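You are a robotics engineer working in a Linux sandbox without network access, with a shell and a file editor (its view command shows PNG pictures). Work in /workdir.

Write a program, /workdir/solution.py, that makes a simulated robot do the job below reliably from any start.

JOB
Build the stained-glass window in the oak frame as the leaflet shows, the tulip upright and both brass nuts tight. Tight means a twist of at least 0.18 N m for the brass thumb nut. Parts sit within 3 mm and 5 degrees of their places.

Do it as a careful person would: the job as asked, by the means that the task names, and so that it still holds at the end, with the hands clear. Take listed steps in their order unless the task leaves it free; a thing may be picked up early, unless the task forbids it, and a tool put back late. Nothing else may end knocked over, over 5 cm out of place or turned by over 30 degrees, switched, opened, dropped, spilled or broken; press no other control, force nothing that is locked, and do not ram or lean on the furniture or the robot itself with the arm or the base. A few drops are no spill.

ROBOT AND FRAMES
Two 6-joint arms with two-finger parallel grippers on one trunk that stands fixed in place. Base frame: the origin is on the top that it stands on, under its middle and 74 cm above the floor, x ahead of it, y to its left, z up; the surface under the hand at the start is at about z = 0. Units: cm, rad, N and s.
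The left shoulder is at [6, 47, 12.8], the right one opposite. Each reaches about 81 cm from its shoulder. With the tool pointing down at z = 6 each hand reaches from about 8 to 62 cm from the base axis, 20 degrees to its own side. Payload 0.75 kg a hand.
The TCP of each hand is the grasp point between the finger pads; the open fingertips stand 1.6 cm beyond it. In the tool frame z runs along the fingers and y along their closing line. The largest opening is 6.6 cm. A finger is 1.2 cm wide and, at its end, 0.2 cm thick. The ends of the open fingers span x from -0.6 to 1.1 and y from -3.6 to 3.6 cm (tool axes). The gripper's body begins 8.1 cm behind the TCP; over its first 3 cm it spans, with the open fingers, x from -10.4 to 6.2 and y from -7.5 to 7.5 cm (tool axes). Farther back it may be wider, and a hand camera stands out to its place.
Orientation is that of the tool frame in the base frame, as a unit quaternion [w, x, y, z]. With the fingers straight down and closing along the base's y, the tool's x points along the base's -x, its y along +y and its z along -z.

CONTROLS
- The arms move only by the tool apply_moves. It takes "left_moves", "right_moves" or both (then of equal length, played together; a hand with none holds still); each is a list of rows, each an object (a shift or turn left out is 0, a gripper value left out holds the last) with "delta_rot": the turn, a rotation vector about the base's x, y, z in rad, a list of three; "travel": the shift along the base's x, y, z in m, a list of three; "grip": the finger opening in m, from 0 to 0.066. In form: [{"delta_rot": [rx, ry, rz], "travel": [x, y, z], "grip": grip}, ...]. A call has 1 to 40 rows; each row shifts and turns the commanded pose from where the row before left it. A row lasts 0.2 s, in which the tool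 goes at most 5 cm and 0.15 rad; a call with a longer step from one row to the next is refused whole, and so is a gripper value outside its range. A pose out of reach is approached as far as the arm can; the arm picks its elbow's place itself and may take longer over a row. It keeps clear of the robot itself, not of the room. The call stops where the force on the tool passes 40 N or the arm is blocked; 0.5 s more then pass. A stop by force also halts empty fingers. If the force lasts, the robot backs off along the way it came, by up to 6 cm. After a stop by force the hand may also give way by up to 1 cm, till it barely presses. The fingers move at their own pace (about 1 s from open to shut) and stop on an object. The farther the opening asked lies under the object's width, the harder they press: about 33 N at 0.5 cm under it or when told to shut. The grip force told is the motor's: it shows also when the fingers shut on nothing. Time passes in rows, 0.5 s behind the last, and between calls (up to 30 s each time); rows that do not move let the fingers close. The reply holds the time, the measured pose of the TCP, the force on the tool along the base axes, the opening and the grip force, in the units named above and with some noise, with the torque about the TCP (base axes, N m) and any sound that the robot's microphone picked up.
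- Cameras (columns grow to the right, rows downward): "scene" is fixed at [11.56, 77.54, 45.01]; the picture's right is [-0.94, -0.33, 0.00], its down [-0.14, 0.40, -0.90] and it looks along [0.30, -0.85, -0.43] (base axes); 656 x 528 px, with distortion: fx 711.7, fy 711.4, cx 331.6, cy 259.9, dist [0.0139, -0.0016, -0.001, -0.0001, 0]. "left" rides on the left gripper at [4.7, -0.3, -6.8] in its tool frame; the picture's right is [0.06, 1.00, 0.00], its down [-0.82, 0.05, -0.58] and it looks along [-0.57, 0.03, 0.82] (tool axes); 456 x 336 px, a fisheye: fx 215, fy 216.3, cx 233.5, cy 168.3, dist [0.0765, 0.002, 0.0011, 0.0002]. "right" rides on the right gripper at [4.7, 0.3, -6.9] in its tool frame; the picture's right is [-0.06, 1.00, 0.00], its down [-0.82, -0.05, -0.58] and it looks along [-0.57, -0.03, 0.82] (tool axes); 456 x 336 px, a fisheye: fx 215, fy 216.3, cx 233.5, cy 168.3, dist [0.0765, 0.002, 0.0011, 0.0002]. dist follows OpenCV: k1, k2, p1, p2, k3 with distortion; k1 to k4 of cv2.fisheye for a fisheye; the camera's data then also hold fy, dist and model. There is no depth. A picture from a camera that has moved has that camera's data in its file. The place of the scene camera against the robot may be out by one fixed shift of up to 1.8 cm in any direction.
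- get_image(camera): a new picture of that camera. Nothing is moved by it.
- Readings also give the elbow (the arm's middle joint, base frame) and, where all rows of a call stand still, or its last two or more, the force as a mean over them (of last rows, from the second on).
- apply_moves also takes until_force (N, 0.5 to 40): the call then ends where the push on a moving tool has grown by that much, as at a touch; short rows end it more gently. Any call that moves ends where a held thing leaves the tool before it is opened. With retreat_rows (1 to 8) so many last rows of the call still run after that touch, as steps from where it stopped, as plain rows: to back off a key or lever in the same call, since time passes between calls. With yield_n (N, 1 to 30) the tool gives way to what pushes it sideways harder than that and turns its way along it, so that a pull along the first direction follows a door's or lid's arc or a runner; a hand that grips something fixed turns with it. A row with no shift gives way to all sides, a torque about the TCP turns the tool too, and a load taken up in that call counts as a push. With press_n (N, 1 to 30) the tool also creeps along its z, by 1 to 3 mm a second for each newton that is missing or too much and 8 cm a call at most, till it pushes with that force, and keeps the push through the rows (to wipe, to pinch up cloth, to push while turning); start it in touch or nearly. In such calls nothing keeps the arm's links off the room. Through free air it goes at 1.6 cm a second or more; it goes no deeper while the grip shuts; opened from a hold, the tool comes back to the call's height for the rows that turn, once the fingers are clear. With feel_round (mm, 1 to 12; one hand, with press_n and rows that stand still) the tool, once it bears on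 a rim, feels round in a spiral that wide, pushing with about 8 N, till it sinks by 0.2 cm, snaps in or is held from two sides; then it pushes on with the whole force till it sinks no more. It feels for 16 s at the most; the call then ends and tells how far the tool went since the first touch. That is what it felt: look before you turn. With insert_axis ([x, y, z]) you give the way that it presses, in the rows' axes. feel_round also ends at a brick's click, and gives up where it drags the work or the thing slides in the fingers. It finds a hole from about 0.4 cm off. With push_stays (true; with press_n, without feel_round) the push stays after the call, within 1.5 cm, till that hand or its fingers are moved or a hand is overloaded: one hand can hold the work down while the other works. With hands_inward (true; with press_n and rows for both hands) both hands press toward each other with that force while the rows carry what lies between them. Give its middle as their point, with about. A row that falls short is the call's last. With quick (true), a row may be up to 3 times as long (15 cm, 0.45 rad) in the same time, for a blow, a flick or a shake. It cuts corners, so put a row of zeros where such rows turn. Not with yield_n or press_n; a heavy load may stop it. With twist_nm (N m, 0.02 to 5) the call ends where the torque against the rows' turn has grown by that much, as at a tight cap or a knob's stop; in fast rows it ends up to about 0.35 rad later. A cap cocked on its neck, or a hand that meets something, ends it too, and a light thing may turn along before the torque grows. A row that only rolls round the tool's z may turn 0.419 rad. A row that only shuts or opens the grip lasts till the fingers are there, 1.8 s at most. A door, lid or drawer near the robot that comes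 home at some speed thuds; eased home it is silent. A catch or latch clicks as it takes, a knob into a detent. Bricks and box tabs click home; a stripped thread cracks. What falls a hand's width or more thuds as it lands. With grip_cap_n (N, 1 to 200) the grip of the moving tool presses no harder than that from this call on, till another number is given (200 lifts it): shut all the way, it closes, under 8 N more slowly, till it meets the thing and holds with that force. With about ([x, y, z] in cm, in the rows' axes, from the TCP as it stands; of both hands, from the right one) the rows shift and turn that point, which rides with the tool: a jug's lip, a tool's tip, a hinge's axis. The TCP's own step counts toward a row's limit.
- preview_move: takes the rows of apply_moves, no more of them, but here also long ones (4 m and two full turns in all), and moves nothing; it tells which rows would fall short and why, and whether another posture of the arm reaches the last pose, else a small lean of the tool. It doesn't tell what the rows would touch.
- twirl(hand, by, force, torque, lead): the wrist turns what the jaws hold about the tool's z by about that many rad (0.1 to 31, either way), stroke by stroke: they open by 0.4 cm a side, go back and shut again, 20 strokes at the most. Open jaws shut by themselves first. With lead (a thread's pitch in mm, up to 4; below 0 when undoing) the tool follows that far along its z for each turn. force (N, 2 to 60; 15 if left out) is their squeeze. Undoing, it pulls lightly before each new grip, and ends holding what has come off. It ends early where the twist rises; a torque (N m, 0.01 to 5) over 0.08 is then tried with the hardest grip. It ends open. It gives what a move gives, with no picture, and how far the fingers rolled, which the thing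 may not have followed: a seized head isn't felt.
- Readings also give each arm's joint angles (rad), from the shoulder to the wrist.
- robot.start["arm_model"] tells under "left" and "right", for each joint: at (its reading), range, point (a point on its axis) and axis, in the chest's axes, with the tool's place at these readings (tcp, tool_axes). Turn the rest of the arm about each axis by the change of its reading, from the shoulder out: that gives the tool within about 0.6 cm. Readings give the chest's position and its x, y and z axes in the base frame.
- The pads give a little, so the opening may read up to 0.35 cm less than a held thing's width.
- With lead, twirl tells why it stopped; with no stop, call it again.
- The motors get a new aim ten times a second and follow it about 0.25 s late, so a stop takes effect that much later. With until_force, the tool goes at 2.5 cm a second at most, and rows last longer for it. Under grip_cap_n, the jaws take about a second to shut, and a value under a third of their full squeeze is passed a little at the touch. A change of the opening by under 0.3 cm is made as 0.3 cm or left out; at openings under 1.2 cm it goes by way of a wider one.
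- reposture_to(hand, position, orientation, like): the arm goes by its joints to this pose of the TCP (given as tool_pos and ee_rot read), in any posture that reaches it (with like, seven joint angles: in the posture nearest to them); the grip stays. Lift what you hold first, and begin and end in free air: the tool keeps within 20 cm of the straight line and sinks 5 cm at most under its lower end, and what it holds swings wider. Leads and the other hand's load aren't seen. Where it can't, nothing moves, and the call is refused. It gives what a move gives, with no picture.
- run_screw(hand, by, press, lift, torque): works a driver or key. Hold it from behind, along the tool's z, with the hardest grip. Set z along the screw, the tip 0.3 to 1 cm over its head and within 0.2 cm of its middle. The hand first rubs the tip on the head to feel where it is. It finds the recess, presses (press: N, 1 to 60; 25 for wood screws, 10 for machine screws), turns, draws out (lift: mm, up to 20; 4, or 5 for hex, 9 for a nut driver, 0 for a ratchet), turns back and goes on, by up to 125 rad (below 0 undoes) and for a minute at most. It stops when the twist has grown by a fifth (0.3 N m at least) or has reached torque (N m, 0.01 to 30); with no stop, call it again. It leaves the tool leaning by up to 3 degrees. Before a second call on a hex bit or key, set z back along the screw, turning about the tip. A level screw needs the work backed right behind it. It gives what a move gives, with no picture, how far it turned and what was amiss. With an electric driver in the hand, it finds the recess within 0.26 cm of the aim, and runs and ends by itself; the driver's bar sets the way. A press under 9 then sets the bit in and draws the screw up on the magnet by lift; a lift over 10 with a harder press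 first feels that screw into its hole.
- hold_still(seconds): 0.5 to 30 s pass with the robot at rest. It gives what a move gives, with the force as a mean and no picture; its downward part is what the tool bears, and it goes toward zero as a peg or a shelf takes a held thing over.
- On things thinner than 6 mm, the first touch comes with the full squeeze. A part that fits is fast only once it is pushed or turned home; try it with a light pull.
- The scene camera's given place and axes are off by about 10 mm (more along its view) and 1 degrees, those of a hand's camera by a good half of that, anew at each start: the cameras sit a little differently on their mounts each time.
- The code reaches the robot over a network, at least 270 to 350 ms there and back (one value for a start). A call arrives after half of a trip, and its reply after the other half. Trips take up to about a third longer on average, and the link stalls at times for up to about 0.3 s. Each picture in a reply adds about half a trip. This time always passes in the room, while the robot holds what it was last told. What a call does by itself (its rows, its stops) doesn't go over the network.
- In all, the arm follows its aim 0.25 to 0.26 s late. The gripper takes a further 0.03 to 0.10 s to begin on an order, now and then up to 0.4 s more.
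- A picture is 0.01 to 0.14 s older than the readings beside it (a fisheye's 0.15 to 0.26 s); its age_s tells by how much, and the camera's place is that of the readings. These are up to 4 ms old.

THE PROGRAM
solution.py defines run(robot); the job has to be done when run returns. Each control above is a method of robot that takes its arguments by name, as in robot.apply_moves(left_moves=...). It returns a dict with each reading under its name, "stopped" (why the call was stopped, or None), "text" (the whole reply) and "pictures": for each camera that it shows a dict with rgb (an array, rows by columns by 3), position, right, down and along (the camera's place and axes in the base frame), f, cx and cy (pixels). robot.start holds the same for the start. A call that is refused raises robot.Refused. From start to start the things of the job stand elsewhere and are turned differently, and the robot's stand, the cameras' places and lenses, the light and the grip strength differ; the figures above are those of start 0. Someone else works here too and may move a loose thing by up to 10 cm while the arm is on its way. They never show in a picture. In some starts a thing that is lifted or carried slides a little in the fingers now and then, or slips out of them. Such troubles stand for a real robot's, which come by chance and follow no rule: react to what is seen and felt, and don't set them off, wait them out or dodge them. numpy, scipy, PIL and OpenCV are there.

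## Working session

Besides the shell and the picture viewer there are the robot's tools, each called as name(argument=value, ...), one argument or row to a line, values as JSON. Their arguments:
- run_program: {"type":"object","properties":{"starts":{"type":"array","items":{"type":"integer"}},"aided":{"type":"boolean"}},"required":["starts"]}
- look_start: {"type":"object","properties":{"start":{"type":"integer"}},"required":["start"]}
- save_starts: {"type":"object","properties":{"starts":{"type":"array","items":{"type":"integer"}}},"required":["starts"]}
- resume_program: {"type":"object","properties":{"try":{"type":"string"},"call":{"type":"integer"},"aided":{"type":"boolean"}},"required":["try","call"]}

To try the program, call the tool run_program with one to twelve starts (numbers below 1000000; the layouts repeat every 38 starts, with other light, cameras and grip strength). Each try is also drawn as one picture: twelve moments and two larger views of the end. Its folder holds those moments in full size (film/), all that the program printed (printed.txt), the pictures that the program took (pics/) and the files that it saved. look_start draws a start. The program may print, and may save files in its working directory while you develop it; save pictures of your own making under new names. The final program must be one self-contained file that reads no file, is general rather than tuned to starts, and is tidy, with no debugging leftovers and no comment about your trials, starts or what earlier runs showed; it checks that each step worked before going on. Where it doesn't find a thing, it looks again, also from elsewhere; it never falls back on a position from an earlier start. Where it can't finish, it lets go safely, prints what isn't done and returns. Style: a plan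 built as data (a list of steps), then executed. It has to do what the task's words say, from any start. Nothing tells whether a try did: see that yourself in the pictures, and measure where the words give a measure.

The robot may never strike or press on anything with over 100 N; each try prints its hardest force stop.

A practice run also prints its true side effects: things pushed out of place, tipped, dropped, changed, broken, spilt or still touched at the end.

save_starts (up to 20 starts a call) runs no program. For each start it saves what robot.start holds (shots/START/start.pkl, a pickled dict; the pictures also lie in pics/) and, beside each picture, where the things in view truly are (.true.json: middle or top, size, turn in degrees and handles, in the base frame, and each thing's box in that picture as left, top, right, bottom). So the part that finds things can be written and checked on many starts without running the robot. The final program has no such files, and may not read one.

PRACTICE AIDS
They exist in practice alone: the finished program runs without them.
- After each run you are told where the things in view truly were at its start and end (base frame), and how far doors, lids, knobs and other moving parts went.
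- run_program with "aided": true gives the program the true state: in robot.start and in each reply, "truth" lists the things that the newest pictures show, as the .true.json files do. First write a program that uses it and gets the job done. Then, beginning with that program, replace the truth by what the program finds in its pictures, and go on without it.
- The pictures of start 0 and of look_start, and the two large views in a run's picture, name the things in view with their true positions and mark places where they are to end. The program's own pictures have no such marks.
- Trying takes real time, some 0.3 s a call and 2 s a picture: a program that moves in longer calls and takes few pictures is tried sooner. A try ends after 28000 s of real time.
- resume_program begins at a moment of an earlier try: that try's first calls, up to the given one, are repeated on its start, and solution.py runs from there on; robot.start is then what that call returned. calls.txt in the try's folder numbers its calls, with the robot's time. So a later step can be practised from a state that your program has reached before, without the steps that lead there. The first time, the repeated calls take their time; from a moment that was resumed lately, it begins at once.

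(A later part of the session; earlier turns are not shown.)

```bash
cd /workdir; cat src/30_vision.py src/35_kinds.py src/40_world.py
```

```text
# ---------------------------------------------------------------- pictures

# Material, then mean and deviation of (log red/green, log blue/green, log green) against the table's.
COLOURS = (
    (TABLE, (0.00, 0.00, 0.00), (0.035, 0.045, 0.25)),
    (TABLE, (0.02, -0.03, -0.45), (0.04, 0.06, 0.25)),
    (OAK, (0.37, -0.22, 0.05), (0.06, 0.09, 0.22)),
    (OAK, (0.47, -0.38, -0.35), (0.06, 0.10, 0.28)),
    (OAK, (0.58, -0.52, -0.90), (0.08, 0.13, 0.35)),
    (PLY, (0.25, -0.08, 0.22), (0.05, 0.07, 0.18)),
    (PLY, (0.35, -0.20, -0.10), (0.06, 0.09, 0.25)),
    (PLY, (0.48, -0.38, -0.65), (0.08, 0.12, 0.30)),
    (LEAD, (0.13, 0.11, -0.45), (0.05, 0.06, 0.28)),
    (LEAD, (0.08, 0.03, -1.05), (0.06, 0.07, 0.30)),
    (LEAD, (0.23, -0.02, -0.85), (0.07, 0.08, 0.32)),
    (BRASS, (0.40, -0.75, -0.30), (0.10, 0.20, 0.40)),
    (BRASS, (0.20, -0.70, -0.55), (0.08, 0.24, 0.35)),
    (BRASS, (0.20, -0.35, 0.30), (0.07, 0.14, 0.18)),
    (BLACK, (0.15, 0.05, -1.45), (0.07, 0.09, 0.42)),
    (PAPER, (0.15, 0.06, 0.28), (0.045, 0.055, 0.22)),
    (GLASS, (0.04, 0.02, 0.12), (0.055, 0.06, 0.28)),
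)
CLIPPED, GLARING = 250, np.array([-0.12, -0.12, 5.8])
COLOUR_LOW, COLOUR_STEP, COLOUR_BINS = np.array([-0.3, -1.4, -2.4]), np.array([0.02, 0.03, 0.1]), (56, 60, 32)


def colour_table():
    """How well each colour suits each material, from 0 to 255."""
    grid = np.indices(COLOUR_BINS).reshape(3, -1).T * COLOUR_STEP + COLOUR_LOW
    table = np.zeros((ANY + 1, len(grid)), np.float32)
    table[ANY] = 0.6
    for material, mean, deviation in COLOURS:
        table[material] = np.maximum(table[material], 1 / (1 + (norm((grid - mean) / deviation) / 2.3) ** 6))
    table[STAINED] = 1 - table[TABLE]
    return (255 * table).astype(np.uint8)


SUITS = colour_table()


def log_colours(rgb):
    level = np.log(cv2.GaussianBlur(rgb.astype(np.float32), (0, 0), 0.7) + 10)
    return np.dstack([level[..., 0] - level[..., 1], level[..., 2] - level[..., 1], level[..., 1]])


def table_colour(rgb, known=None):
    """The table's colour in a picture: the greenest colour that is common there, unless the camera is overexposed."""
    if known is GLARING or known is None and np.mean(rgb.min(2) >= CLIPPED) > 0.3:
        return GLARING
    colours = log_colours(rgb)[::3, ::3].reshape(-1, 3)
    colours = colours[colours[:, 2] > 4.3]
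    centre = known
    if known is None:
        centre = np.median(colours[colours[:, 0] <= np.percentile(colours[:, 0], 30)], 0)
    for _ in range(3):
        near = colours[norm((colours - centre) / (0.06, 0.09, 0.7)) < 1]
        if len(near) < 500:
            break
        centre = np.median(near, 0)
    return centre


def gradients(image):
    """The products of a colour image's slopes along its columns and rows."""
    dx, dy = (cv2.Sobel(image, cv2.CV_32F, *order, scale=1 / 8) for order in ((1, 0), (0, 1)))
    return [np.einsum('ijk,ijk->ij', a, b) for a, b in ((dx, dx), (dx, dy), (dy, dy))]


def look_up(image, pixels):
    pixels = pixels.astype(np.float32)
    return cv2.remap(image, pixels[..., 0], pixels[..., 1], cv2.INTER_LINEAR, borderMode=cv2.BORDER_REPLICATE)


class View:
    """A fisheye picture, with where its camera stood and what is thought to be in it."""

    def __init__(self, picture, table):
        self.rgb, self.table = picture['rgb'], table
        if table is GLARING:
            self.rgb = self.rgb + np.maximum(self.rgb - np.float32(170), 0) ** 2 / 95
        self.size = np.array(self.rgb.shape[1::-1])
        self.focal = np.array([picture['f'], picture['fy']])
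        self.centre = np.array([picture['cx'], picture['cy']])
        self.bend = np.r_[np.array(picture['dist'])[::-1], 1.0]
        self.pose, self.robot_parts = np.eye(4), []
        self.arm = self.joints = self.opening = self.other = None

    def project(self, points):
        """Pixels of points in the camera's frame."""
        radius = np.hypot(points[..., 0], points[..., 1]) + 1e-9
        angle = np.arctan2(radius, points[..., 2])
        return points[..., :2] * (angle * np.polyval(self.bend, angle ** 2) / radius)[..., None] * self.focal + self.centre

    def pixels(self, points):
        return self.project(carry(invert(self.pose), points))

    def rays(self, pixels):
        flat = (pixels - self.centre) / self.focal
        radius = angle = norm(flat) + 1e-9
        for _ in range(6):
            angle = radius / np.polyval(self.bend, angle ** 2)
        return np.c_[flat * (np.sin(angle) / radius)[:, None], np.cos(angle)] @ self.pose[:3, :3].T

    def shows(self, pixels, border=4):
        return ((pixels > border) & (pixels < self.size - 1 - border)).all(-1) & (norm(pixels - self.centre) < 250)

    @functools.lru_cache(3)
    def colours(self):
        return log_colours(self.rgb) - self.table.astype(np.float32)

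    @functools.lru_cache(4)
    def tones(self):
        return cv2.GaussianBlur(self.rgb.astype(np.float32), (0, 0), 0.5)

    @functools.lru_cache(18)
    def materials(self, blur):
        """For each material a map of how well the pixels suit it."""
        if blur:
            return np.array([cv2.GaussianBlur(layer, (0, 0), blur) for layer in self.materials(0)])
        bins = np.rint((self.colours() - COLOUR_LOW) / COLOUR_STEP).astype(int)
        maps = SUITS[:, np.ravel_multi_index(tuple(bins.transpose(2, 0, 1)), COLOUR_BINS, mode='clip')]
        if self.table is GLARING:
            red, green, blue = self.rgb.transpose(2, 0, 1)
            for material, glare in ((TABLE, (green > 290) & (red < 1.03 * blue)), (PLY, (red > 290) & (red > 1.03 * blue)),
                                    (OAK, (red > 290) & (red > 1.4 * blue)), (GLASS, green > 290)):
                maps[material, glare] = 255
        return maps

    @functools.lru_cache(18)
    def edges(self, blur):
        """For eight directions a map of the edges that run across them."""
        if blur:
            return np.array([cv2.convertScaleAbs(cv2.GaussianBlur(layer, (0, 0), blur), alpha=1 + 0.25 * blur)
                             for layer in self.edges(0)])
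        xx, xy, yy = gradients(cv2.GaussianBlur(22 * np.sqrt(self.tones() + 8), (0, 0), 0.7))
        angles = np.arange(8, dtype=np.float32)[:, None, None] * np.float32(np.pi / 8)
        cos, sin = np.cos(angles), np.sin(angles)
        across = np.sqrt(np.abs(cos * cos * xx + 2 * cos * sin * xy + sin * sin * yy))
        clear = np.maximum(across - 1.5 * np.roll(across, 4, 0) - 1, 0)
        return (255 * clear / (clear + 6)).astype(np.uint8)

    def cast(self, rays, scene):
        """What each ray meets first: its depth, its index in the scene (or -1), material and normal."""
        origin = self.pose[:3, 3]
        depth = np.where(rays[:, 2] < -1e-3, -origin[2] / np.minimum(rays[:, 2], -1e-3), 1e3)
        spot = origin + rays * depth[:, None]
        material = np.where((spot[:, 0] > 0) & (spot[:, 0] < 64) & (np.abs(spot[:, 1] + 10) < 49), TABLE, ANY)
        owner, normal = np.full(len(rays), -1), np.tile(Z, (len(rays), 1))
        for number, (shape, place) in enumerate(scene):
            which, hit, plane = shape.cast(carry(invert(place), origin), rays @ place[:3, :3], depth)
            depth[which], owner[which], material[which] = hit, number, shape.paint[plane]
            normal[which] = shape.planes[plane, :3] @ place[:3, :3].T
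        return depth, owner, material, normal


class Outline:
    """The edge points of a shape that a view should show, with the materials on their two sides."""

    def __init__(self, view, shape, place, others, wanted=None, gap=3.5):
        self.view, self.place = view, place
        relative = invert(view.pose) @ place
        sight = shape.points - invert(relative)[:3, 3]
        distance = norm(sight)
        facing = np.einsum('nij,nj->ni', shape.sides, sight) < 0
        scale = view.focal[0] * norm(np.cross(shape.tangents, sight)) / distance ** 2
        use = np.where(shape.soft, facing[:, 0] != facing[:, 1], facing.any(1)) & (shape.spacing * scale > gap)
        use &= view.shows(view.project(carry(relative, shape.points)))
        if wanted is not None:
            use &= wanted(shape.points)
        index = np.flatnonzero(use)
        self.points, self.tangents = shape.points[index], shape.tangents[index]
        pixels, normals = self.projected(place)
        probes = np.concatenate([pixels, pixels - 1.4 * normals, pixels + 1.4 * normals])
        depth, owner, material, normal = (a.reshape(3, len(index), *a.shape[1:]) for a in
                                          view.cast(view.rays(probes), [(shape, place)] + others + view.robot_parts))
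        distance = distance[index]
        seen = (depth[0] > distance - 0.06) & (owner[1:] == 0).any(0)
        seen &= ~((owner[1:] > 0) & (depth[1:] < distance - 0.8)).any(0)
        distinct = material[1] != material[2]
        bent = np.einsum('ni,ni->n', normal[1], normal[2]) < 0.9
        seen &= distinct | bent | (np.abs(depth[1] - depth[2]) > 1.0)
        weight = np.where(distinct, 1.0, np.where(bent, 0.45, 0.2))
        weight *= np.where(carry(place, self.points)[:, 2] < 0.15, 0.4, 1.0)
        self.points, self.tangents, self.weight = self.points[seen], self.tangents[seen], weight[seen]
        self.left, self.right, self.index = material[1, seen], material[2, seen], index[seen]
        self.edge, self.outward = shape.edge[self.index], 1.0 * (owner[1, seen] == 0) - (owner[2, seen] == 0)

    def projected(self, place):
        relative = invert(self.view.pose) @ place
        pixels = self.view.project(carry(relative, self.points))
        along = unit(self.view.project(carry(relative, self.points + 0.01 * self.tangents)) - pixels)
        return pixels, along[:, ::-1] * (-1, 1)

    def slopes(self, place):
        """How the pixels move with a twist of the shape."""
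        relative = invert(self.view.pose) @ place
        moves = np.concatenate([np.broadcast_to(np.eye(3), (len(self.points), 3, 3)),
                                np.cross(np.eye(3), self.points[:, None])], 1)
        moved = self.view.project(carry(relative, self.points[:, None] + 1e-4 * moves))
        return ((moved - self.view.project(carry(relative, self.points))[:, None]) / 1e-4).transpose(0, 2, 1)

    def rate(self, place, twists, blur):
        """A rough mark for how well each of many twists of the shape suits the picture."""
        pick = slice(None, None, len(self.points) // 220 + 1)
        pixels, normals = (a[pick] for a in self.projected(place))
        moved = pixels + (twists @ self.slopes(place)[pick].reshape(-1, 6).T).reshape(len(twists), -1, 2)
        width, height = self.view.size

        def read(maps, layer, offset):
            at = np.rint(moved + offset * normals).astype(np.int32)
            index = (layer * height + at[..., 1].clip(0, height - 1)) * width + at[..., 0].clip(0, width - 1)
            return maps.ravel()[index] * np.float32(1 / 255)

        materials, left, right, reach = self.view.materials(blur), self.left[pick], self.right[pick], 1 + blur
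        direction = np.rint(np.arctan2(normals[:, 1], normals[:, 0]) * 8 / np.pi).astype(int) % 8
        on_left, on_right = read(materials, left, -reach), read(materials, right, reach)
        mark = read(self.view.edges(blur), direction, 0) * (0.4 + on_left * on_right) + 0.3 * (on_left + on_right)
        mark -= 0.25 * (left != right) * (read(materials, left, reach) + read(materials, right, -reach))
        return mark @ self.weight[pick] * pick.step

    def measure(self, place, reach):
        """For each point: how far off the picture's edge lies, how clear it is, and the slopes of that offset.

        The last of the seven slopes is for a picture that shows the whole outline a little too wide or too narrow.
        """
        pixels, normals = self.projected(place)
        steps = np.arange(-reach - 2, reach + 2.01, 0.5)
        line = pixels[:, None] + steps[:, None] * normals[:, None]
        along = normals[:, None, ::-1] * (-1.3, 1.3)
        tones = sum(look_up(self.view.tones(), line + k * along) for k in (-1, 0, 1)) / 3
        contrast = norm(tones[:, 5:-3] - tones[:, 3:-5])
        width, height = self.view.size
        at = np.rint(line).astype(int).clip(0, (width - 1, height - 1))
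        suits = [self.view.materials(0)[side[:, None], at[..., 1], at[..., 0]] / 255 for side in (self.left, self.right)]
        support = np.sqrt((0.15 + 0.85 * np.maximum(suits[0][:, :-8], suits[0][:, 1:-7]))
                          * (0.15 + 0.85 * np.maximum(suits[1][:, 8:], suits[1][:, 7:-1])))
        strength = contrast * 11 / np.sqrt(tones[:, 4:-4].mean(2) + 8)
        steps, clear = steps[4:-4], support * np.maximum(strength - 2, 0) / (strength + 6)
        peak = np.zeros(contrast.shape, bool)
        peak[:, 1:-1] = (contrast[:, 1:-1] >= contrast[:, :-2]) & (contrast[:, 1:-1] > contrast[:, 2:])
        best = (peak * clear * np.exp(-0.5 * (steps / (0.7 * reach)) ** 2)).argmax(1).clip(1, len(steps) - 2)
        rows = np.arange(len(best))
        before, top, after = (contrast[rows, best + k] for k in (-1, 0, 1))
        offset = steps[best] + 0.25 * np.clip((before - after) / (before - 2 * top + after - 1e-6), -1, 1)
        return offset, (peak * clear)[rows, best], np.c_[np.einsum('ni,nij->nj', normals, self.slopes(place)), self.outward]


Fit = namedtuple('Fit', 'place information pull quality amount')
LEAST_DOUBT = spread(*[0.002] * 3, *[0.01] * 3)
BLEED = 0.4
MODEL_DOUBT = spread(*[0.012] * 3, *[0.03] * 3)


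def agreement(offset, clear):
    """How well the picture bears out edge points, from 0 to 1."""
    return np.minimum(clear / 0.5, 1) * np.exp(-0.5 * (offset / 0.7) ** 2)


def outlines_of(views, shape, place, others, wanted=None):
    outlines = [Outline(view, shape, place, others, wanted) for view in views]
    return [outline for outline in outlines if len(outline.points) > 3]


def search(outlines, place, covariance, offset):
    """The twist that suits the pictures best, by ever narrower random trials about the prior's `offset`."""
    slopes = np.concatenate([outline.slopes(place) for outline in outlines])
    firmness = np.linalg.inv(covariance)
    twist, doubt = np.zeros(6), covariance * 1.5
    for _ in range(7):
        reach = np.sqrt(np.einsum('nij,jk,nik->n', slopes, doubt, slopes).mean())
        blur = 5.0 if reach > 14 else 2.5 if reach > 5 else 1.0
        trials = twist + RANDOM.standard_normal((500, 6)) @ np.linalg.cholesky(doubt).T
        trials[0] = twist
        marks = sum(outline.rate(place, trials, blur) for outline in outlines)
        marks -= 0.4 * np.einsum('ni,ij,nj->n', trials - offset, firmness, trials - offset)
        best = trials[np.argsort(-marks)[:25]]
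        twist, doubt = best[:12].mean(0), np.cov(best.T) * 1.3 + doubt * 0.04
        if reach < 1.2:
            break
    return twist


def fit(views, shape, expected, covariance, others, wanted=None):
    """Fits a shape to pictures, from its expected pose and the covariance of that (in its own frame)."""
< truncated lines 287-289 >
... in (1.0, 0.2):
        if not outlines:
            break
        slopes = np.concatenate([outline.slopes(place) for outline in outlines])
        if np.einsum('nij,jk,nik->n', slopes, covariance * share, slopes).mean() < (1.0 if share == 1 else 8.0):
            break
        offset = twist_of(invert(place) @ expected)
        place = place @ twisted(search(outlines, place, covariance * share, offset * share))
        outlines = outlines_of(views, shape, place, others, wanted)
    if not outlines:
        return Fit(expected, np.zeros((6, 6)), np.zeros(6), 0.0, 0.0)
    firmness = block_diag(np.linalg.inv(covariance), 1 / BLEED ** 2)
    weight = np.concatenate([outline.weight for outline in outlines])
    crowd = np.concatenate([np.bincount(outline.edge)[outline.edge] for outline in outlines])
    trust = weight / (0.2 ** 2 + 0.2 ** 2 * crowd)
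    for reach, scale in ((3.0, 1.2), (2.5, 0.8), (2.0, 0.6), (2.0, 0.5)):
        offset, clear, slope = (np.concatenate(a) for a in zip(*[o.measure(place, reach) for o in outlines]))
        step, back = np.zeros(7), np.r_[twist_of(invert(place) @ expected), 0]
        for _ in range(3):
            strength = trust * clear / (1 + ((offset - slope @ step) / scale) ** 2)
            information = slope.T @ (strength[:, None] * slope)
            step = np.linalg.solve(information + firmness, slope.T @ (strength * offset) + firmness @ back)
        place = place @ twisted(step[:6])
    offset = offset - slope @ step
    information = information[:6, :6] - np.outer(information[6, :6], information[6, :6]) / (information + firmness)[6, 6]
    quality = agreement(offset, clear) @ weight / weight.sum()
    return Fit(place, information, slope.T[:6] @ (strength * offset), quality, weight.sum())


# ---------------------------------------------------------------- the things of the job

# A thing rests in one of a few ways. Each gives its pose against the middle of its footprint, the
# footprint's length, width and height, how far the pose may be off that, and how rare it is.
Rest = namedtuple('Rest', 'place footprint doubt rarity', defaults=(0.0,))
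# A grip is the tool's pose against the thing, the width between the fingers, how poor the hold is,
# and whether the thing may be seated with it.
Grip = namedtuple('Grip', 'tool width cost places')
# The twins of a kind are the turns that leave its shape as it is.
Kind = namedtuple('Kind', 'name shape material rests twins grips', defaults=((), ()))
TIPPED, FALLEN = 0.02, 0.06
PAD = np.array([0.35, 0.0, 0.9])
FLAT, LOOSE = spread(0.9, 0.9, 0.01, 0.03, 0.03, 3.5), spread(0.6, 0.4, 0.4, 4, 2.5, 2.5)
STAYED, NUDGED = spread(0.01, 0.01, 0, 0, 0, 0.03), spread(0.8, 0.8, 0, 0, 0, 3)
BOTH_WAYS = np.eye(4), turn(Z, np.pi)
LYING = turn(Y, np.pi / 2) @ turn(Z, np.pi / 2)


def grips(closing, along, width, spots, leans, depth=np.inf, places=True):
    """Grips on spots of (x, y, z, cost) that close along one axis and come along another, leaned about the first.

    The fingertips go no farther along the second axis than `depth`.
    """
    result = []
    for (*spot, cost), lean, y in itertools.product(spots, leans, (closing, -closing)):
        z = carry(turn(closing, lean * DEG), along)
        axes = np.stack([np.cross(y, z), y, z], 1)
        tool = pose(axes, spot - axes @ PAD)
        too_deep = (carry(tool, fingertips(0.0)) @ along).max() - depth
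        result.append(Grip(shift(*-along * max(too_deep, 0)) @ tool, width, cost, places))
    return result


def fingertips(*openings):
    """The corners of the fingertips, first those of one finger and then the other's."""
    return np.array([(x, side * opening / 2, FINGERTIP) for side in (-1, 1) for opening in openings for x in (-0.3, 0.97)])


def half_turns(middle):
    return [shift(z=middle) @ turn(axis, np.pi) @ shift(z=-middle) for axis in (0 * X, X, Y, Z)]


FRAME = Kind(
    'oak frame', Shape(frame_solids()), OAK, [Rest(np.eye(4), (26.0, 8.6, BASE_TOP), FLAT)], [np.eye(4)],
    [grip for closing in (X, Y) for x in (-POST_U, POST_U)
     for grip in grips(closing, -Z, 2.3, [(x, 0, 5.2, 0)], (-75, -60, -45, 45, 60, 75), places=False)])
RACK = Kind('pane rack', Shape(rack_solids()), PLY, [Rest(np.eye(4), (16.0, 22.0, BOARD_TOP), FLAT)])
BOARD = Kind('strip board', Shape(board_solids()), PLY, [Rest(way, (16.0, 25.0, BOARD_TOP), FLAT) for way in BOTH_WAYS])
STANDS = FRAME, RACK, BOARD
LEAFLET = Kind('leaflet', Shape(leaflet_solids(), 0.4), PAPER, [])
RAIL = Kind(
    'top rail', Shape(rail_solids()), OAK,
    [Rest(place, (23.6, 2.4, 1.6), LOOSE, rarity) for place, rarity in [
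        (shift(z=RAIL_LIP + 0.1), 0.0), *[(way @ shift(y=0.2, z=0.9) @ turn(X, 22 * DEG), TIPPED) for way in BOTH_WAYS],
        (shift(z=RAIL_HEIGHT) @ turn(X, np.pi), FALLEN),
        *[(way @ shift(y=0.45, z=1.2) @ turn(X, np.pi / 2), FALLEN) for way in BOTH_WAYS]]],
    BOTH_WAYS,
    grips(Y, -Z, 2.4, [(0, 0, 0.8, 0)], range(-40, 41, 10))
    + grips(Y, -Z, 2.4, [(3, 0, 0.8, 1)], range(-30, 41, 10))
    + grips(Y, -Z, 2.4, [(6, 0, 0.8, 3)], range(-30, 61, 10))
    + grips(Y, Z, 2.4, [(0, 0, 0.3, 1), (4, 0, 0.3, 2)], range(-30, 31, 15), places=False)
    + grips(Z, -Y, 1.9, [(0, 0.6, 0.45, 1), (4, 0.6, 0.45, 2)], range(-30, 31, 15), places=False))
NUT = Kind(
    'brass nut', Shape(nut_solids()), BRASS,
    [Rest(np.eye(4), (2.3, 2.3, 1.2), spread(0.4, 0.4, 0.2, 3, 3, 0.1))]
    + [Rest(turn(Z, angle * DEG) @ shift(-0.9, 0, 1.28) @ turn(Y, np.pi / 2), (2.3, 2.3, 1.2),
            spread(0.5, 0.5, 0.2, 0.1, 5, 20), FALLEN) for angle in range(0, 360, 45)],
    [turn(Z, angle * DEG) for angle in range(0, 360, 15)],
    [grip for lean in range(0, 91, 10) for grip in grips(Y, -Z, 2.56, [(-0.3 * np.sin(lean * DEG), 0, 0.85, 0)], [lean], -0.25)])
SHORT = Kind(
    'short strip', Shape(short_solids()), LEAD,
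    [Rest(place, (5.6, 1.1, 0.8), spread(0.4, 0.3, 0.2, 3, 7, 5), rarity)
     for place, rarity in ((shift(z=0.6), 0.0), (shift(z=0.45) @ turn(X, np.pi / 2), 0.03))],
    half_turns(0.0),
    grips(Y, -Z, 0.9, [(0, 0, 0.4, 0), (1.2, 0, 0.4, 1)], range(-50, 51, 10), 0.38)
    + grips(Z, -Y, 1.2, [(0, 0.2, 0, 1), (1.6, 0.2, 0, 0)], range(-45, 46, 15), 0.25, places=False)
    + grips(X, -Z, 6.0, [(0, 0, 0.1, 3)], range(0, 46, 15), 0.38, places=False)
    + grips(X, -Y, 6.0, [(0, 0.1, 0, 3)], range(0, 31, 15), 0.25, places=False))
LONG = Kind(
    'long strip', Shape(long_solids()), LEAD,
    [Rest(shift(z=0.45) @ LYING @ shift(z=-LONG_LENGTH / 2), (LONG_LENGTH, 1.2, 0.8), LOOSE, FALLEN)],
    half_turns(LONG_LENGTH / 2),
    grips(X, -Z, 1.2, [(0, 0, 9.2, 0), (0, 0, 12, 1), (0, 0, 15, 2)], range(50, 91, 10))
    + grips(X, -Z, 1.2, [(0, 0, 17.3, 4)], range(0, 91, 15))
    + grips(Y, -Z, 0.9, [(0, 0, 17.3, 4)], range(0, 91, 15)))
ENDLESS = Shape([solid._replace(corners=solid.corners * (1, 1, 1.6) - 0.3 * LONG_LENGTH * Z) for solid in long_solids()])
PANE = Kind(
    'pane', Shape(pane_solids()), STAINED,
    [Rest(shift(z=0.2) @ LYING @ shift(z=-PANE_HEIGHT / 2), (PANE_HEIGHT, PANE_WIDTH, 0.4), LOOSE, FALLEN)],
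    BOTH_WAYS,
    grips(Y, -Z, 0.4, [(0, 0, 6.8, 0), (1.3, 0, 6.8, 0.5)], range(-50, 51, 10))
    + grips(Y, -Z, 0.4, [(2.0, 0, 3.8, 0), (2.0, 0, 2.2, 0.5), (2.0, 0, 5.5, 0.5)], range(45, 106, 15), places=False)
    + grips(X, -Z, 6.0, [(0, 0, 6.2, 2), (0, 0, 4.5, 2)], range(30, 91, 15), places=False)
    + grips(X, -Z, 6.0, [(0, 0, 3.0, 2)], range(90, 136, 15), places=False))


# ---------------------------------------------------------------- what is known

class Body:
    """Something with a pose against its parent, or against the base, and six places in the filter."""

    def __init__(self, slot, kind=None):
        self.slot, self.kind, self.parent, self.place = slot, kind, None, np.eye(4)
        self.name, self.found, self.built = kind and kind.name, False, False
        self.missing, self.failed_picks = False, ()

    def world(self):
        return self.parent.world() @ self.place if self.parent else self.place

    def known(self):
        return self.parent.known() if self.parent else self.found

    def middle(self):
        return carry(self.world(), self.kind.shape.middle)

    def slope(self, size):
        """The twist, in the base frame, that each entry of the filter gives it."""
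        result = self.parent.slope(size) if self.parent else np.zeros((6, size))
        result[:, self.slot] += adjoint(self.world())
        return result

    def correct(self, step):
        self.place = self.place @ twisted(step[self.slot])


class Arm(Body):
    """An arm. Its joints are off their readings by fixed amounts; `place` is the rest of the tool's error."""

    OFFSET_DOUBT = np.diag((np.array([0.6, 0.4, 0.4, 2.3, 2.0, 2.3]) * DEG) ** 2)
    REST_DOUBT = spread(0.13, 0.13, 0.13, 0.2, 0.2, 0.2)

    def __init__(self, world, side, start):
        super().__init__(world.allot(self.REST_DOUBT))
        self.side, self.offset_slot, self.offsets = side, world.allot(self.OFFSET_DOUBT), np.zeros(6)
        self.joints = solve_joints(side, tool_reading(side, start))
        self.command, self.opening = self.joints + slackness(side, self.joints)[0][0], start[side + '_grip_width']
        self.mount = invert(tool_reading(side, start)) @ camera_pose(start['pictures'][side])
        self.camera = Body(world.allot(spread(0.55, 0.55, 0.55, 0.5, 0.5, 0.5)))
        self.camera.parent, self.camera.place = self, self.mount
        self.load = self.grip = self.table = self.other = None
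        self.found = True

    def tool_at(self, joints):
        return tool_pose(self.side, joints + self.offsets) @ self.place

    def joints_for(self, tools):
        """The readings at which the tool truly has these poses."""
        return solve_joints(self.side, tools @ invert(self.place)) - self.offsets

    def world(self):
        return self.tool_at(self.joints)

    def slope(self, size):
        result = super().slope(size)
        result[:, self.offset_slot] = joint_twists(link_poses(self.side, self.joints + self.offsets)[0])
        return result

    def correct(self, step):
        super().correct(step)
        self.offsets = self.offsets + step[self.offset_slot]

    def shapes(self, joints=None):
        """Its links and its hand, for the other arm to see and to keep clear of."""
        links = link_poses(self.side, (self.joints if joints is None else joints) + self.offsets)[0]
        return [(UPPER_SHAPE, links[UPPER]), (FORE_SHAPE, links[FORE]),
                (hand_shape(round(self.opening, 1)), links[TOOL] @ self.place)]


class World:
    """The arms and the things, with one covariance over the errors of them all."""

    def __init__(self, start):
        self.covariance, self.things, self.blanks = np.zeros((0, 0)), [], []
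        self.arms = left, right = [Arm(self, side, start) for side in SHOULDERS]
        left.other, right.other = right, left
        self.room = room_shapes() + UNSEEN_THINGS + UNSEEN_LEAFLET

    def parts(self):
        return self.things + self.arms + [arm.camera for arm in self.arms]

    def allot(self, covariance):
        self.covariance = block_diag(self.covariance, covariance)
        return slice(len(self.covariance) - 6, len(self.covariance))

    def add(self, kind, parent=None, place=np.eye(4), covariance=np.zeros((6, 6))):
        thing = Body(self.allot(covariance), kind)
        thing.parent, thing.place = parent, place
        self.things.append(thing)
        return thing

    def reset(self, thing, parent, place, covariance):
        """Sets a pose anew, forgetting what was known of it."""
        thing.parent, thing.place, thing.found, thing.missing = parent, place, True, False
        self.covariance[thing.slot], self.covariance[:, thing.slot] = 0, 0
        self.loosen(thing, covariance)

    def loosen(self, body, covariance):
        self.covariance[body.slot, body.slot] += covariance

    def slope(self, body, against=None):
        """How the filter's entries move a body against another, as a twist in its own frame."""
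        size = len(self.covariance)
        return adjoint(invert(body.world())) @ (body.slope(size) - (against.slope(size) if against else 0))

    def doubt(self, body, against=None):
        slope = self.slope(body, against)
        return slope @ self.covariance @ slope.T

    def attach(self, thing, parent):
        """Gives a thing another parent where it is."""
        change = np.eye(len(self.covariance))
        change[thing.slot] = self.slope(thing, parent)
        self.covariance = change @ self.covariance @ change.T
        thing.place, thing.parent = (invert(parent.world()) if parent else np.eye(4)) @ thing.world(), parent

    def lose(self, thing):
        """Notes that a thing may lie anywhere below where it was."""
        self.attach(thing, None)
        thing.found, thing.missing = False, True

    def relabel(self, thing, twin):
        """Gives a thing other axes, which leave its shape where it is."""
        change = np.eye(len(self.covariance))
        change[thing.slot, thing.slot] = adjoint(invert(twin))
        thing.place, self.covariance = thing.place @ twin, change @ self.covariance @ change.T

    def arm_moved(self, arm, joints):
        """Takes a new reading; the farther the arm went, the less its last error tells."""
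        way = norm(joints - arm.joints)
        kept = np.exp(-way / 6 - (way / 0.8) ** 2)
        arm.joints, arm.place = joints, twisted(kept * twist_of(arm.place))
        self.covariance[arm.slot] *= kept
        self.covariance[:, arm.slot] *= kept
        self.loosen(arm, (1 - kept ** 2) * arm.REST_DOUBT)

    def learn(self, body, camera, seen):
        """Takes in a fit of a body that a camera has seen."""
        relative, total = invert(camera.world()) @ seen.place, np.zeros(len(self.covariance))
        for _ in range(3):
            slope = self.slope(body, camera)
            link = self.covariance @ slope.T
            gain = link @ np.linalg.inv(np.eye(6) + seen.information @ (slope @ link + MODEL_DOUBT))
            miss = twist_of(invert(body.world()) @ camera.world() @ relative) + slope @ total
            step = gain @ (seen.information @ miss + seen.pull) - total
            total += step
            for part in self.parts():
                part.correct(step)
            if np.abs(step).max() < 0.005:
                break
        self.covariance -= gain @ seen.information @ link.T
        self.covariance = (self.covariance + self.covariance.T) / 2

    def save(self):
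        return self.covariance.copy(), [(part, dict(vars(part))) for part in self.parts()]

    def restore(self, state):
        self.covariance = state[0].copy()
        for part, values in state[1]:
            vars(part).update(values)

    def shapes(self, without=()):
        return [(thing.kind.shape, thing.world()) for thing in self.things if thing.known() and thing not in without]

    def obstacles(self, arm):
        return self.room + self.shapes([arm.load]) + arm.other.shapes()
```

```bash
cd /workdir; cat src/45_clear.py src/50_motion.py
```

```text
# ---------------------------------------------------------------- keeping clear

UPPER_SHAPE = Shape([box(3.0, 4.5, (0, 25), BLACK), box((-3.0, 9.0), 6.5, (25, 33.5), BLACK)], 1.0)
FORE_SHAPE = Shape([box(3.2, 4.8, (-3, 20), BLACK), box(3.5, 3.8, (20, 33.5), BLACK)], 1.0)
ARM_BALLS = ((UPPER, [(0, 0, 17), (1.5, -3.3, 29.5), (1.5, 3.3, 29.5)], 5.2),
             (FORE, [(0, 0, z) for z in range(0, 31, 5)], 5.6))
ARM_RADII = np.concatenate([[radius] * len(centres) for _, centres, radius in ARM_BALLS])


def fixed_shapes(*solids):
    return [(Shape([solid], 20.0), np.eye(4)) for solid in solids]


TRUNK = [(Shape([lathe([(5.5, 0), (5.5, 90)], BLACK, sides=12)], 1.0), np.eye(4))] + [
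    (Shape([lathe([(10.5, 0), (10.5, 8), (8.5, 16)], BLACK, sides=12)], 1.0), shift(*at[:2])) for at in SHOULDERS.values()]
UNSEEN_THINGS = fixed_shapes(box((12, 80), (-35, 45), (0, 22.5), ANY))
UNSEEN_LEAFLET = fixed_shapes(box((48, 80), (-15, 45), (0, 27), ANY))


def room_shapes(side_wall=-60.0, front_wall=66.0, neighbour=42.0):
    """The table, the two walls, the next kit on the table and the robot's trunk."""
    return fixed_shapes(box(200, 200, (-50, 0), TABLE), box(200, (side_wall - 50, side_wall), 200, ANY),
                        box((front_wall, front_wall + 50), 200, 200, ANY),
                        box((20, 80), (neighbour, 90), (0, 17), ANY)) + TRUNK


def separation(moving, places, fixed, cap):
    """The gap between two shapes, for many poses of the first in the frame of the second."""
    gaps = fixed.gaps(carry(places, moving.corners), cap)
    centres = carry(places, moving.middle[None])[:, 0]
    reach = np.ptp(centres, axis=0) / 2 + norm(moving.half) + cap
    rim = fixed.rim[(np.abs(fixed.rim - (centres.min(0) + centres.max(0)) / 2) < reach).all(1)]
    return np.minimum(gaps, moving.gaps(carry(invert(places), rim), cap)) if len(rim) else gaps


def shape_clearance(moving, places, obstacles, cap):
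    """The gap between a shape and the obstacles, for many poses of it, up to `cap`."""
    gaps, centres = np.full(len(places), float(cap)), carry(places, moving.middle[None])[:, 0]
    for shape, place in obstacles:
        back = invert(place)
        near = (shape.rough_distance(carry(back, centres)) < norm(moving.half) + cap) & (gaps > -0.3)
        if near.any():
            gaps[near] = np.minimum(gaps[near], separation(moving, back @ places[near], shape, cap))
    return gaps


def clearance(arm, joints, obstacles, opening=None, load=None, cap=3.0):
    """The gap between an arm and the obstacles for rows of readings; `load` is a shape and its pose in the hand."""
    links = link_poses(arm.side, joints + arm.offsets)
    balls = np.concatenate([carry(links[:, link], np.array(centres, float)) for link, centres, _ in ARM_BALLS], 1)
    tools, hand = links[:, TOOL] @ arm.place, hand_shape(round(arm.opening if opening is None else opening, 1))
    gaps = shape_clearance(hand, tools, obstacles, cap)
    if load:
        gaps = np.minimum(gaps, shape_clearance(load[0], tools @ load[1], obstacles, cap))
    for shape, place in obstacles:
        if norm(place[:2, 3] - SHOULDERS[arm.side][:2]) > 0.01:
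            gaps = np.minimum(gaps, shape.gaps(carry(invert(place), balls), cap, ARM_RADII))
    return gaps


JOINT_REACH = np.array([50.0, 45.0, 40.0, 22.0, 24.0, 12.0])


def way_between(a, b):
    """Roughly how far, in cm, the hand goes between two sets of joint angles."""
    return norm((a - b) * JOINT_REACH)


def find_path(arm, goal, obstacles, load=None, margin=2.5):
    """Joint angles that lead from the arm's posture to the goal, or None; only near its ends the way may pass closer."""
    ends = np.array([arm.joints, goal])
    end_gaps = clearance(arm, ends, obstacles, load=load, cap=margin)
    low, high = joint_limits(arm.side)

    def free_part(a, b):
        """The points from a toward b, as far as they are clear."""
        points = np.linspace(a, b, int(way_between(a, b) / 2.0) + 2)[1:]
        need = np.minimum(margin, (end_gaps - 0.2 + 0.02 * margin ** 2 * way_between(points[:, None], ends)).min(1))
        for first in range(0, len(points), 24):
            part = slice(first, first + 24)
            blocked = clearance(arm, points[part], obstacles, load=load, cap=margin) < need[part] - 1e-6
            if blocked.any():
                return points[:first + blocked.argmax()], False
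        return points, True

    def grow(tree, toward):
        nearest = min(tree, key=lambda branch: way_between(branch[-1], toward))
        points, whole = free_part(nearest[-1], toward)
        if len(points) > 1 or whole:
            tree += [nearest + [point] for point in points[::-1][0 if whole else 1::8][::-1]]
        return whole

    def straighten(path):
        for _ in range(10):
            dense = np.concatenate([np.linspace(a, b, 4, endpoint=False) for a, b in zip(path, path[1:])] + [path[-1:]])
            i, j = np.sort(RANDOM.integers(len(dense), size=2))
            if j // 4 > i // 4 and j % 4 + (j // 4 - i // 4 - 1) and free_part(dense[i], dense[j])[1]:
                path = path[:(i + 3) // 4] + [dense[i], dense[j]] + path[j // 4 + 1:]
        return path

    if free_part(*ends)[1]:
        return list(ends)
    trees = [[ends[0]]], [[ends[1]]]
    for tree, end in zip(trees, ends):
        tool = arm.tool_at(end)
        for way in (-tool[:3, 2], Z):
            for distance in (4, 8, 13):
                grow(tree, arm.joints_for(shift(*way * distance) @ tool).clip(low, high))
    for attempt in range(150):
        side, wide = attempt % 2, min(0.1 + attempt / 60, 1.0)
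        sample = ends[side] + RANDOM.uniform(0, wide) * (ends[1 - side] - ends[side])
        sample += RANDOM.uniform(0.1, 0.9) * np.array([0, -0.8, 0, 0, -0.2, 0]) + RANDOM.normal(0, 0.7 * wide, 6)
        count = len(trees[side])
        grow(trees[side], sample.clip(low, high))
        if len(trees[side]) > count and grow(trees[1 - side], trees[side][-1][-1]):
            return straighten(trees[0][-1] + trees[1][-1][-2::-1])
    return None


# ---------------------------------------------------------------- moving

EMPTY = 0.12


def paced(side, points, step, spin):
    """Points along a dense path of joint angles, one for each row, that start and end gently."""
    tools = link_poses(side, points)[:, TOOL]
    turns = norm(Rotation.from_matrix(tools[1:, :3, :3] @ tools[:-1, :3, :3].swapaxes(1, 2)).as_rotvec())
    effort = np.max([norm(np.diff(tools[:, :3, 3], axis=0)) / step, turns / spin,
                     np.abs(np.diff(points, axis=0)).max(1) / (1.5 * spin)], 0)
    effort = np.r_[0, np.cumsum(effort + 1e-9)]
    speeds = np.r_[0.25, 0.65, np.ones(max(0, int(np.ceil(effort[-1] - 1.8)))), 0.65, 0.25]
    marks = np.cumsum(speeds) / speeds.sum() * effort[-1]
    return np.array([np.interp(marks, effort, column) for column in points.T]).T


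def straight(arm, start, end, count=12):
    """The readings along the straight way between two poses of the tool."""
    return arm.joints_for(np.array([blend(start, end, share) for share in np.linspace(0, 1, count)]))


class Driver:
    """Moves the arms, and makes up for their sag and for the friction in their joints."""

    def __init__(self, robot, world):
        self.robot, self.world, self.stop = robot, world, None

    def take(self, reply):
        for arm in self.world.arms:
            self.world.arm_moved(arm, solve_joints(arm.side, tool_reading(arm.side, reply)))
            arm.opening = reply[arm.side + '_grip_width']
        return reply

    def check_loads(self):
        for arm in self.world.arms:
            if arm.load and arm.opening < EMPTY:
                thing, arm.load = arm.load, None
                self.world.lose(thing)
                raise Trouble(f'the {thing.name} has slipped out of the fingers')

    def play(self, arm, rows, **options):
        """Plays rows, and tells whether they ran to their end."""
        for first in range(0, len(rows), 40):
            try:
                reply = self.take(self.robot.apply_moves(**{arm.side + '_moves': rows[first:first + 40]}, **options))
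            except self.robot.Refused as refusal:
                arm.command = arm.joints + slackness(arm.side, arm.joints)[0][0]
                raise Trouble(f'a move was refused: {refusal}')
            self.stop = reply['stopped'] or ('out of reach' if 'out of reach' in reply['text'] else None)
            if self.stop:
                if arm.load:
                    self.take(self.robot.hold_still(seconds=0.6))
                arm.command = arm.joints + slackness(arm.side, arm.joints)[0][0]
            self.check_loads()
            if self.stop:
                return False
        return True

    def command(self, arm, commands, **options):
        tools = link_poses(arm.side, np.r_[[arm.command], commands])[:, TOOL]
        steps = np.diff(np.round(tools[:, :3, 3] - tools[0, :3, 3], 2), axis=0) / 100
        rows = [{'travel': list(step), 'delta_rot': list(twist_of(b @ invert(a))[3:])}
                for step, a, b in zip(steps, tools, tools[1:])] + [{}, {}]
        arm.command = commands[-1].copy()
        return self.play(arm, rows, **options)

    def follow(self, arm, joints, touching=False, **options):
        """Leads the readings through these rows of joint angles."""
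        start, lead, commands = arm.joints, np.zeros(6), []
        for a, b, sag, friction in zip(np.r_[[start], joints], joints, *slackness(arm.side, joints)):
            lead = np.clip(lead + (b - a) / 0.0015, -1, 1)
            commands.append(b + sag + friction * lead)
        whole = self.command(arm, np.array(commands), **options)
        if whole and not touching:
            self.anchor(arm, lead * (np.abs(lead) == 1) * (np.abs(joints - start).max(0) > 0.004))
        return whole

    def anchor(self, arm, turned):
        """Corrects what is thought to be commanded by where the joints came to rest, given how they last turned."""
        (sag,), (friction,) = slackness(arm.side, arm.joints)
        arm.command += 0.7 * np.abs(turned) * (arm.joints + sag + friction * turned - arm.command)
        arm.command = arm.command.clip(arm.joints + sag - 1.3 * friction, arm.joints + sag + 1.3 * friction)

    def glide(self, arm, target, step=1.2, **options):
        """Moves the tool straight to a pose."""
        points = straight(arm, arm.world(), target)
        if joint_room(arm.side, points).min() < -0.06:
            raise Trouble('a pose is out of reach')
        return self.follow(arm, paced(arm.side, within_limits(arm.side, points), step, 0.06 * step), **options)

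    def settle(self, arm, target, onward, **options):
        """Brings the tool to a pose such that every joint arrives turning as it will on the way onward."""
        goal = arm.joints_for(target)
        way = arm.joints_for(shift(*onward) @ target) - goal
        if joint_room(arm.side, goal) < -0.03 or np.abs(goal - arm.joints).max() > 1.0:
            raise Trouble('a pose is out of reach')
        before = goal - np.where(way < 0, -1, 1) * np.maximum(np.abs(way), 0.005)
        legs = [paced(arm.side, np.linspace(a, b, 12), 1.2, 0.07) for a, b in ((arm.joints, before), (before, goal))]
        return self.follow(arm, np.concatenate(legs), **options)

    def travel(self, arm, goal):
        """Brings an arm to these readings, round whatever is in the way."""
        load = arm.load and (arm.load.kind.shape, arm.load.place)
        for pace in (1.5, 0.8):
            for margin in (2.5, 1.8, 1.2, 0.7):
                path = find_path(arm, within_limits(arm.side, goal), self.world.obstacles(arm), load, margin)
                if path:
                    break
            else:
                raise Trouble(f'the {arm.side} arm finds no way')
            legs = [paced(arm.side, np.linspace(a, b, 30), pace * margin, 0.12) for a, b in zip(path, path[1:])]
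            if self.follow(arm, np.concatenate(legs)):
                return
        raise Trouble(f'the {arm.side} arm is stopped on its way')

    def park(self, arm):
        outward = np.sign(SHOULDERS[arm.side][1])
        goal = solve_joints(arm.side, shift(30, 42 * outward, 33) @ turn(Z, -0.3 * outward) @ turn(Y, np.pi - 0.3))
        if way_between(arm.joints, goal) > 6:
            self.travel(arm, goal)

    def grip(self, arm, opening):
        if opening == 0 or abs(opening - arm.opening) > 0.1:
            self.play(arm, [{'grip': opening / 100}, {}])
```

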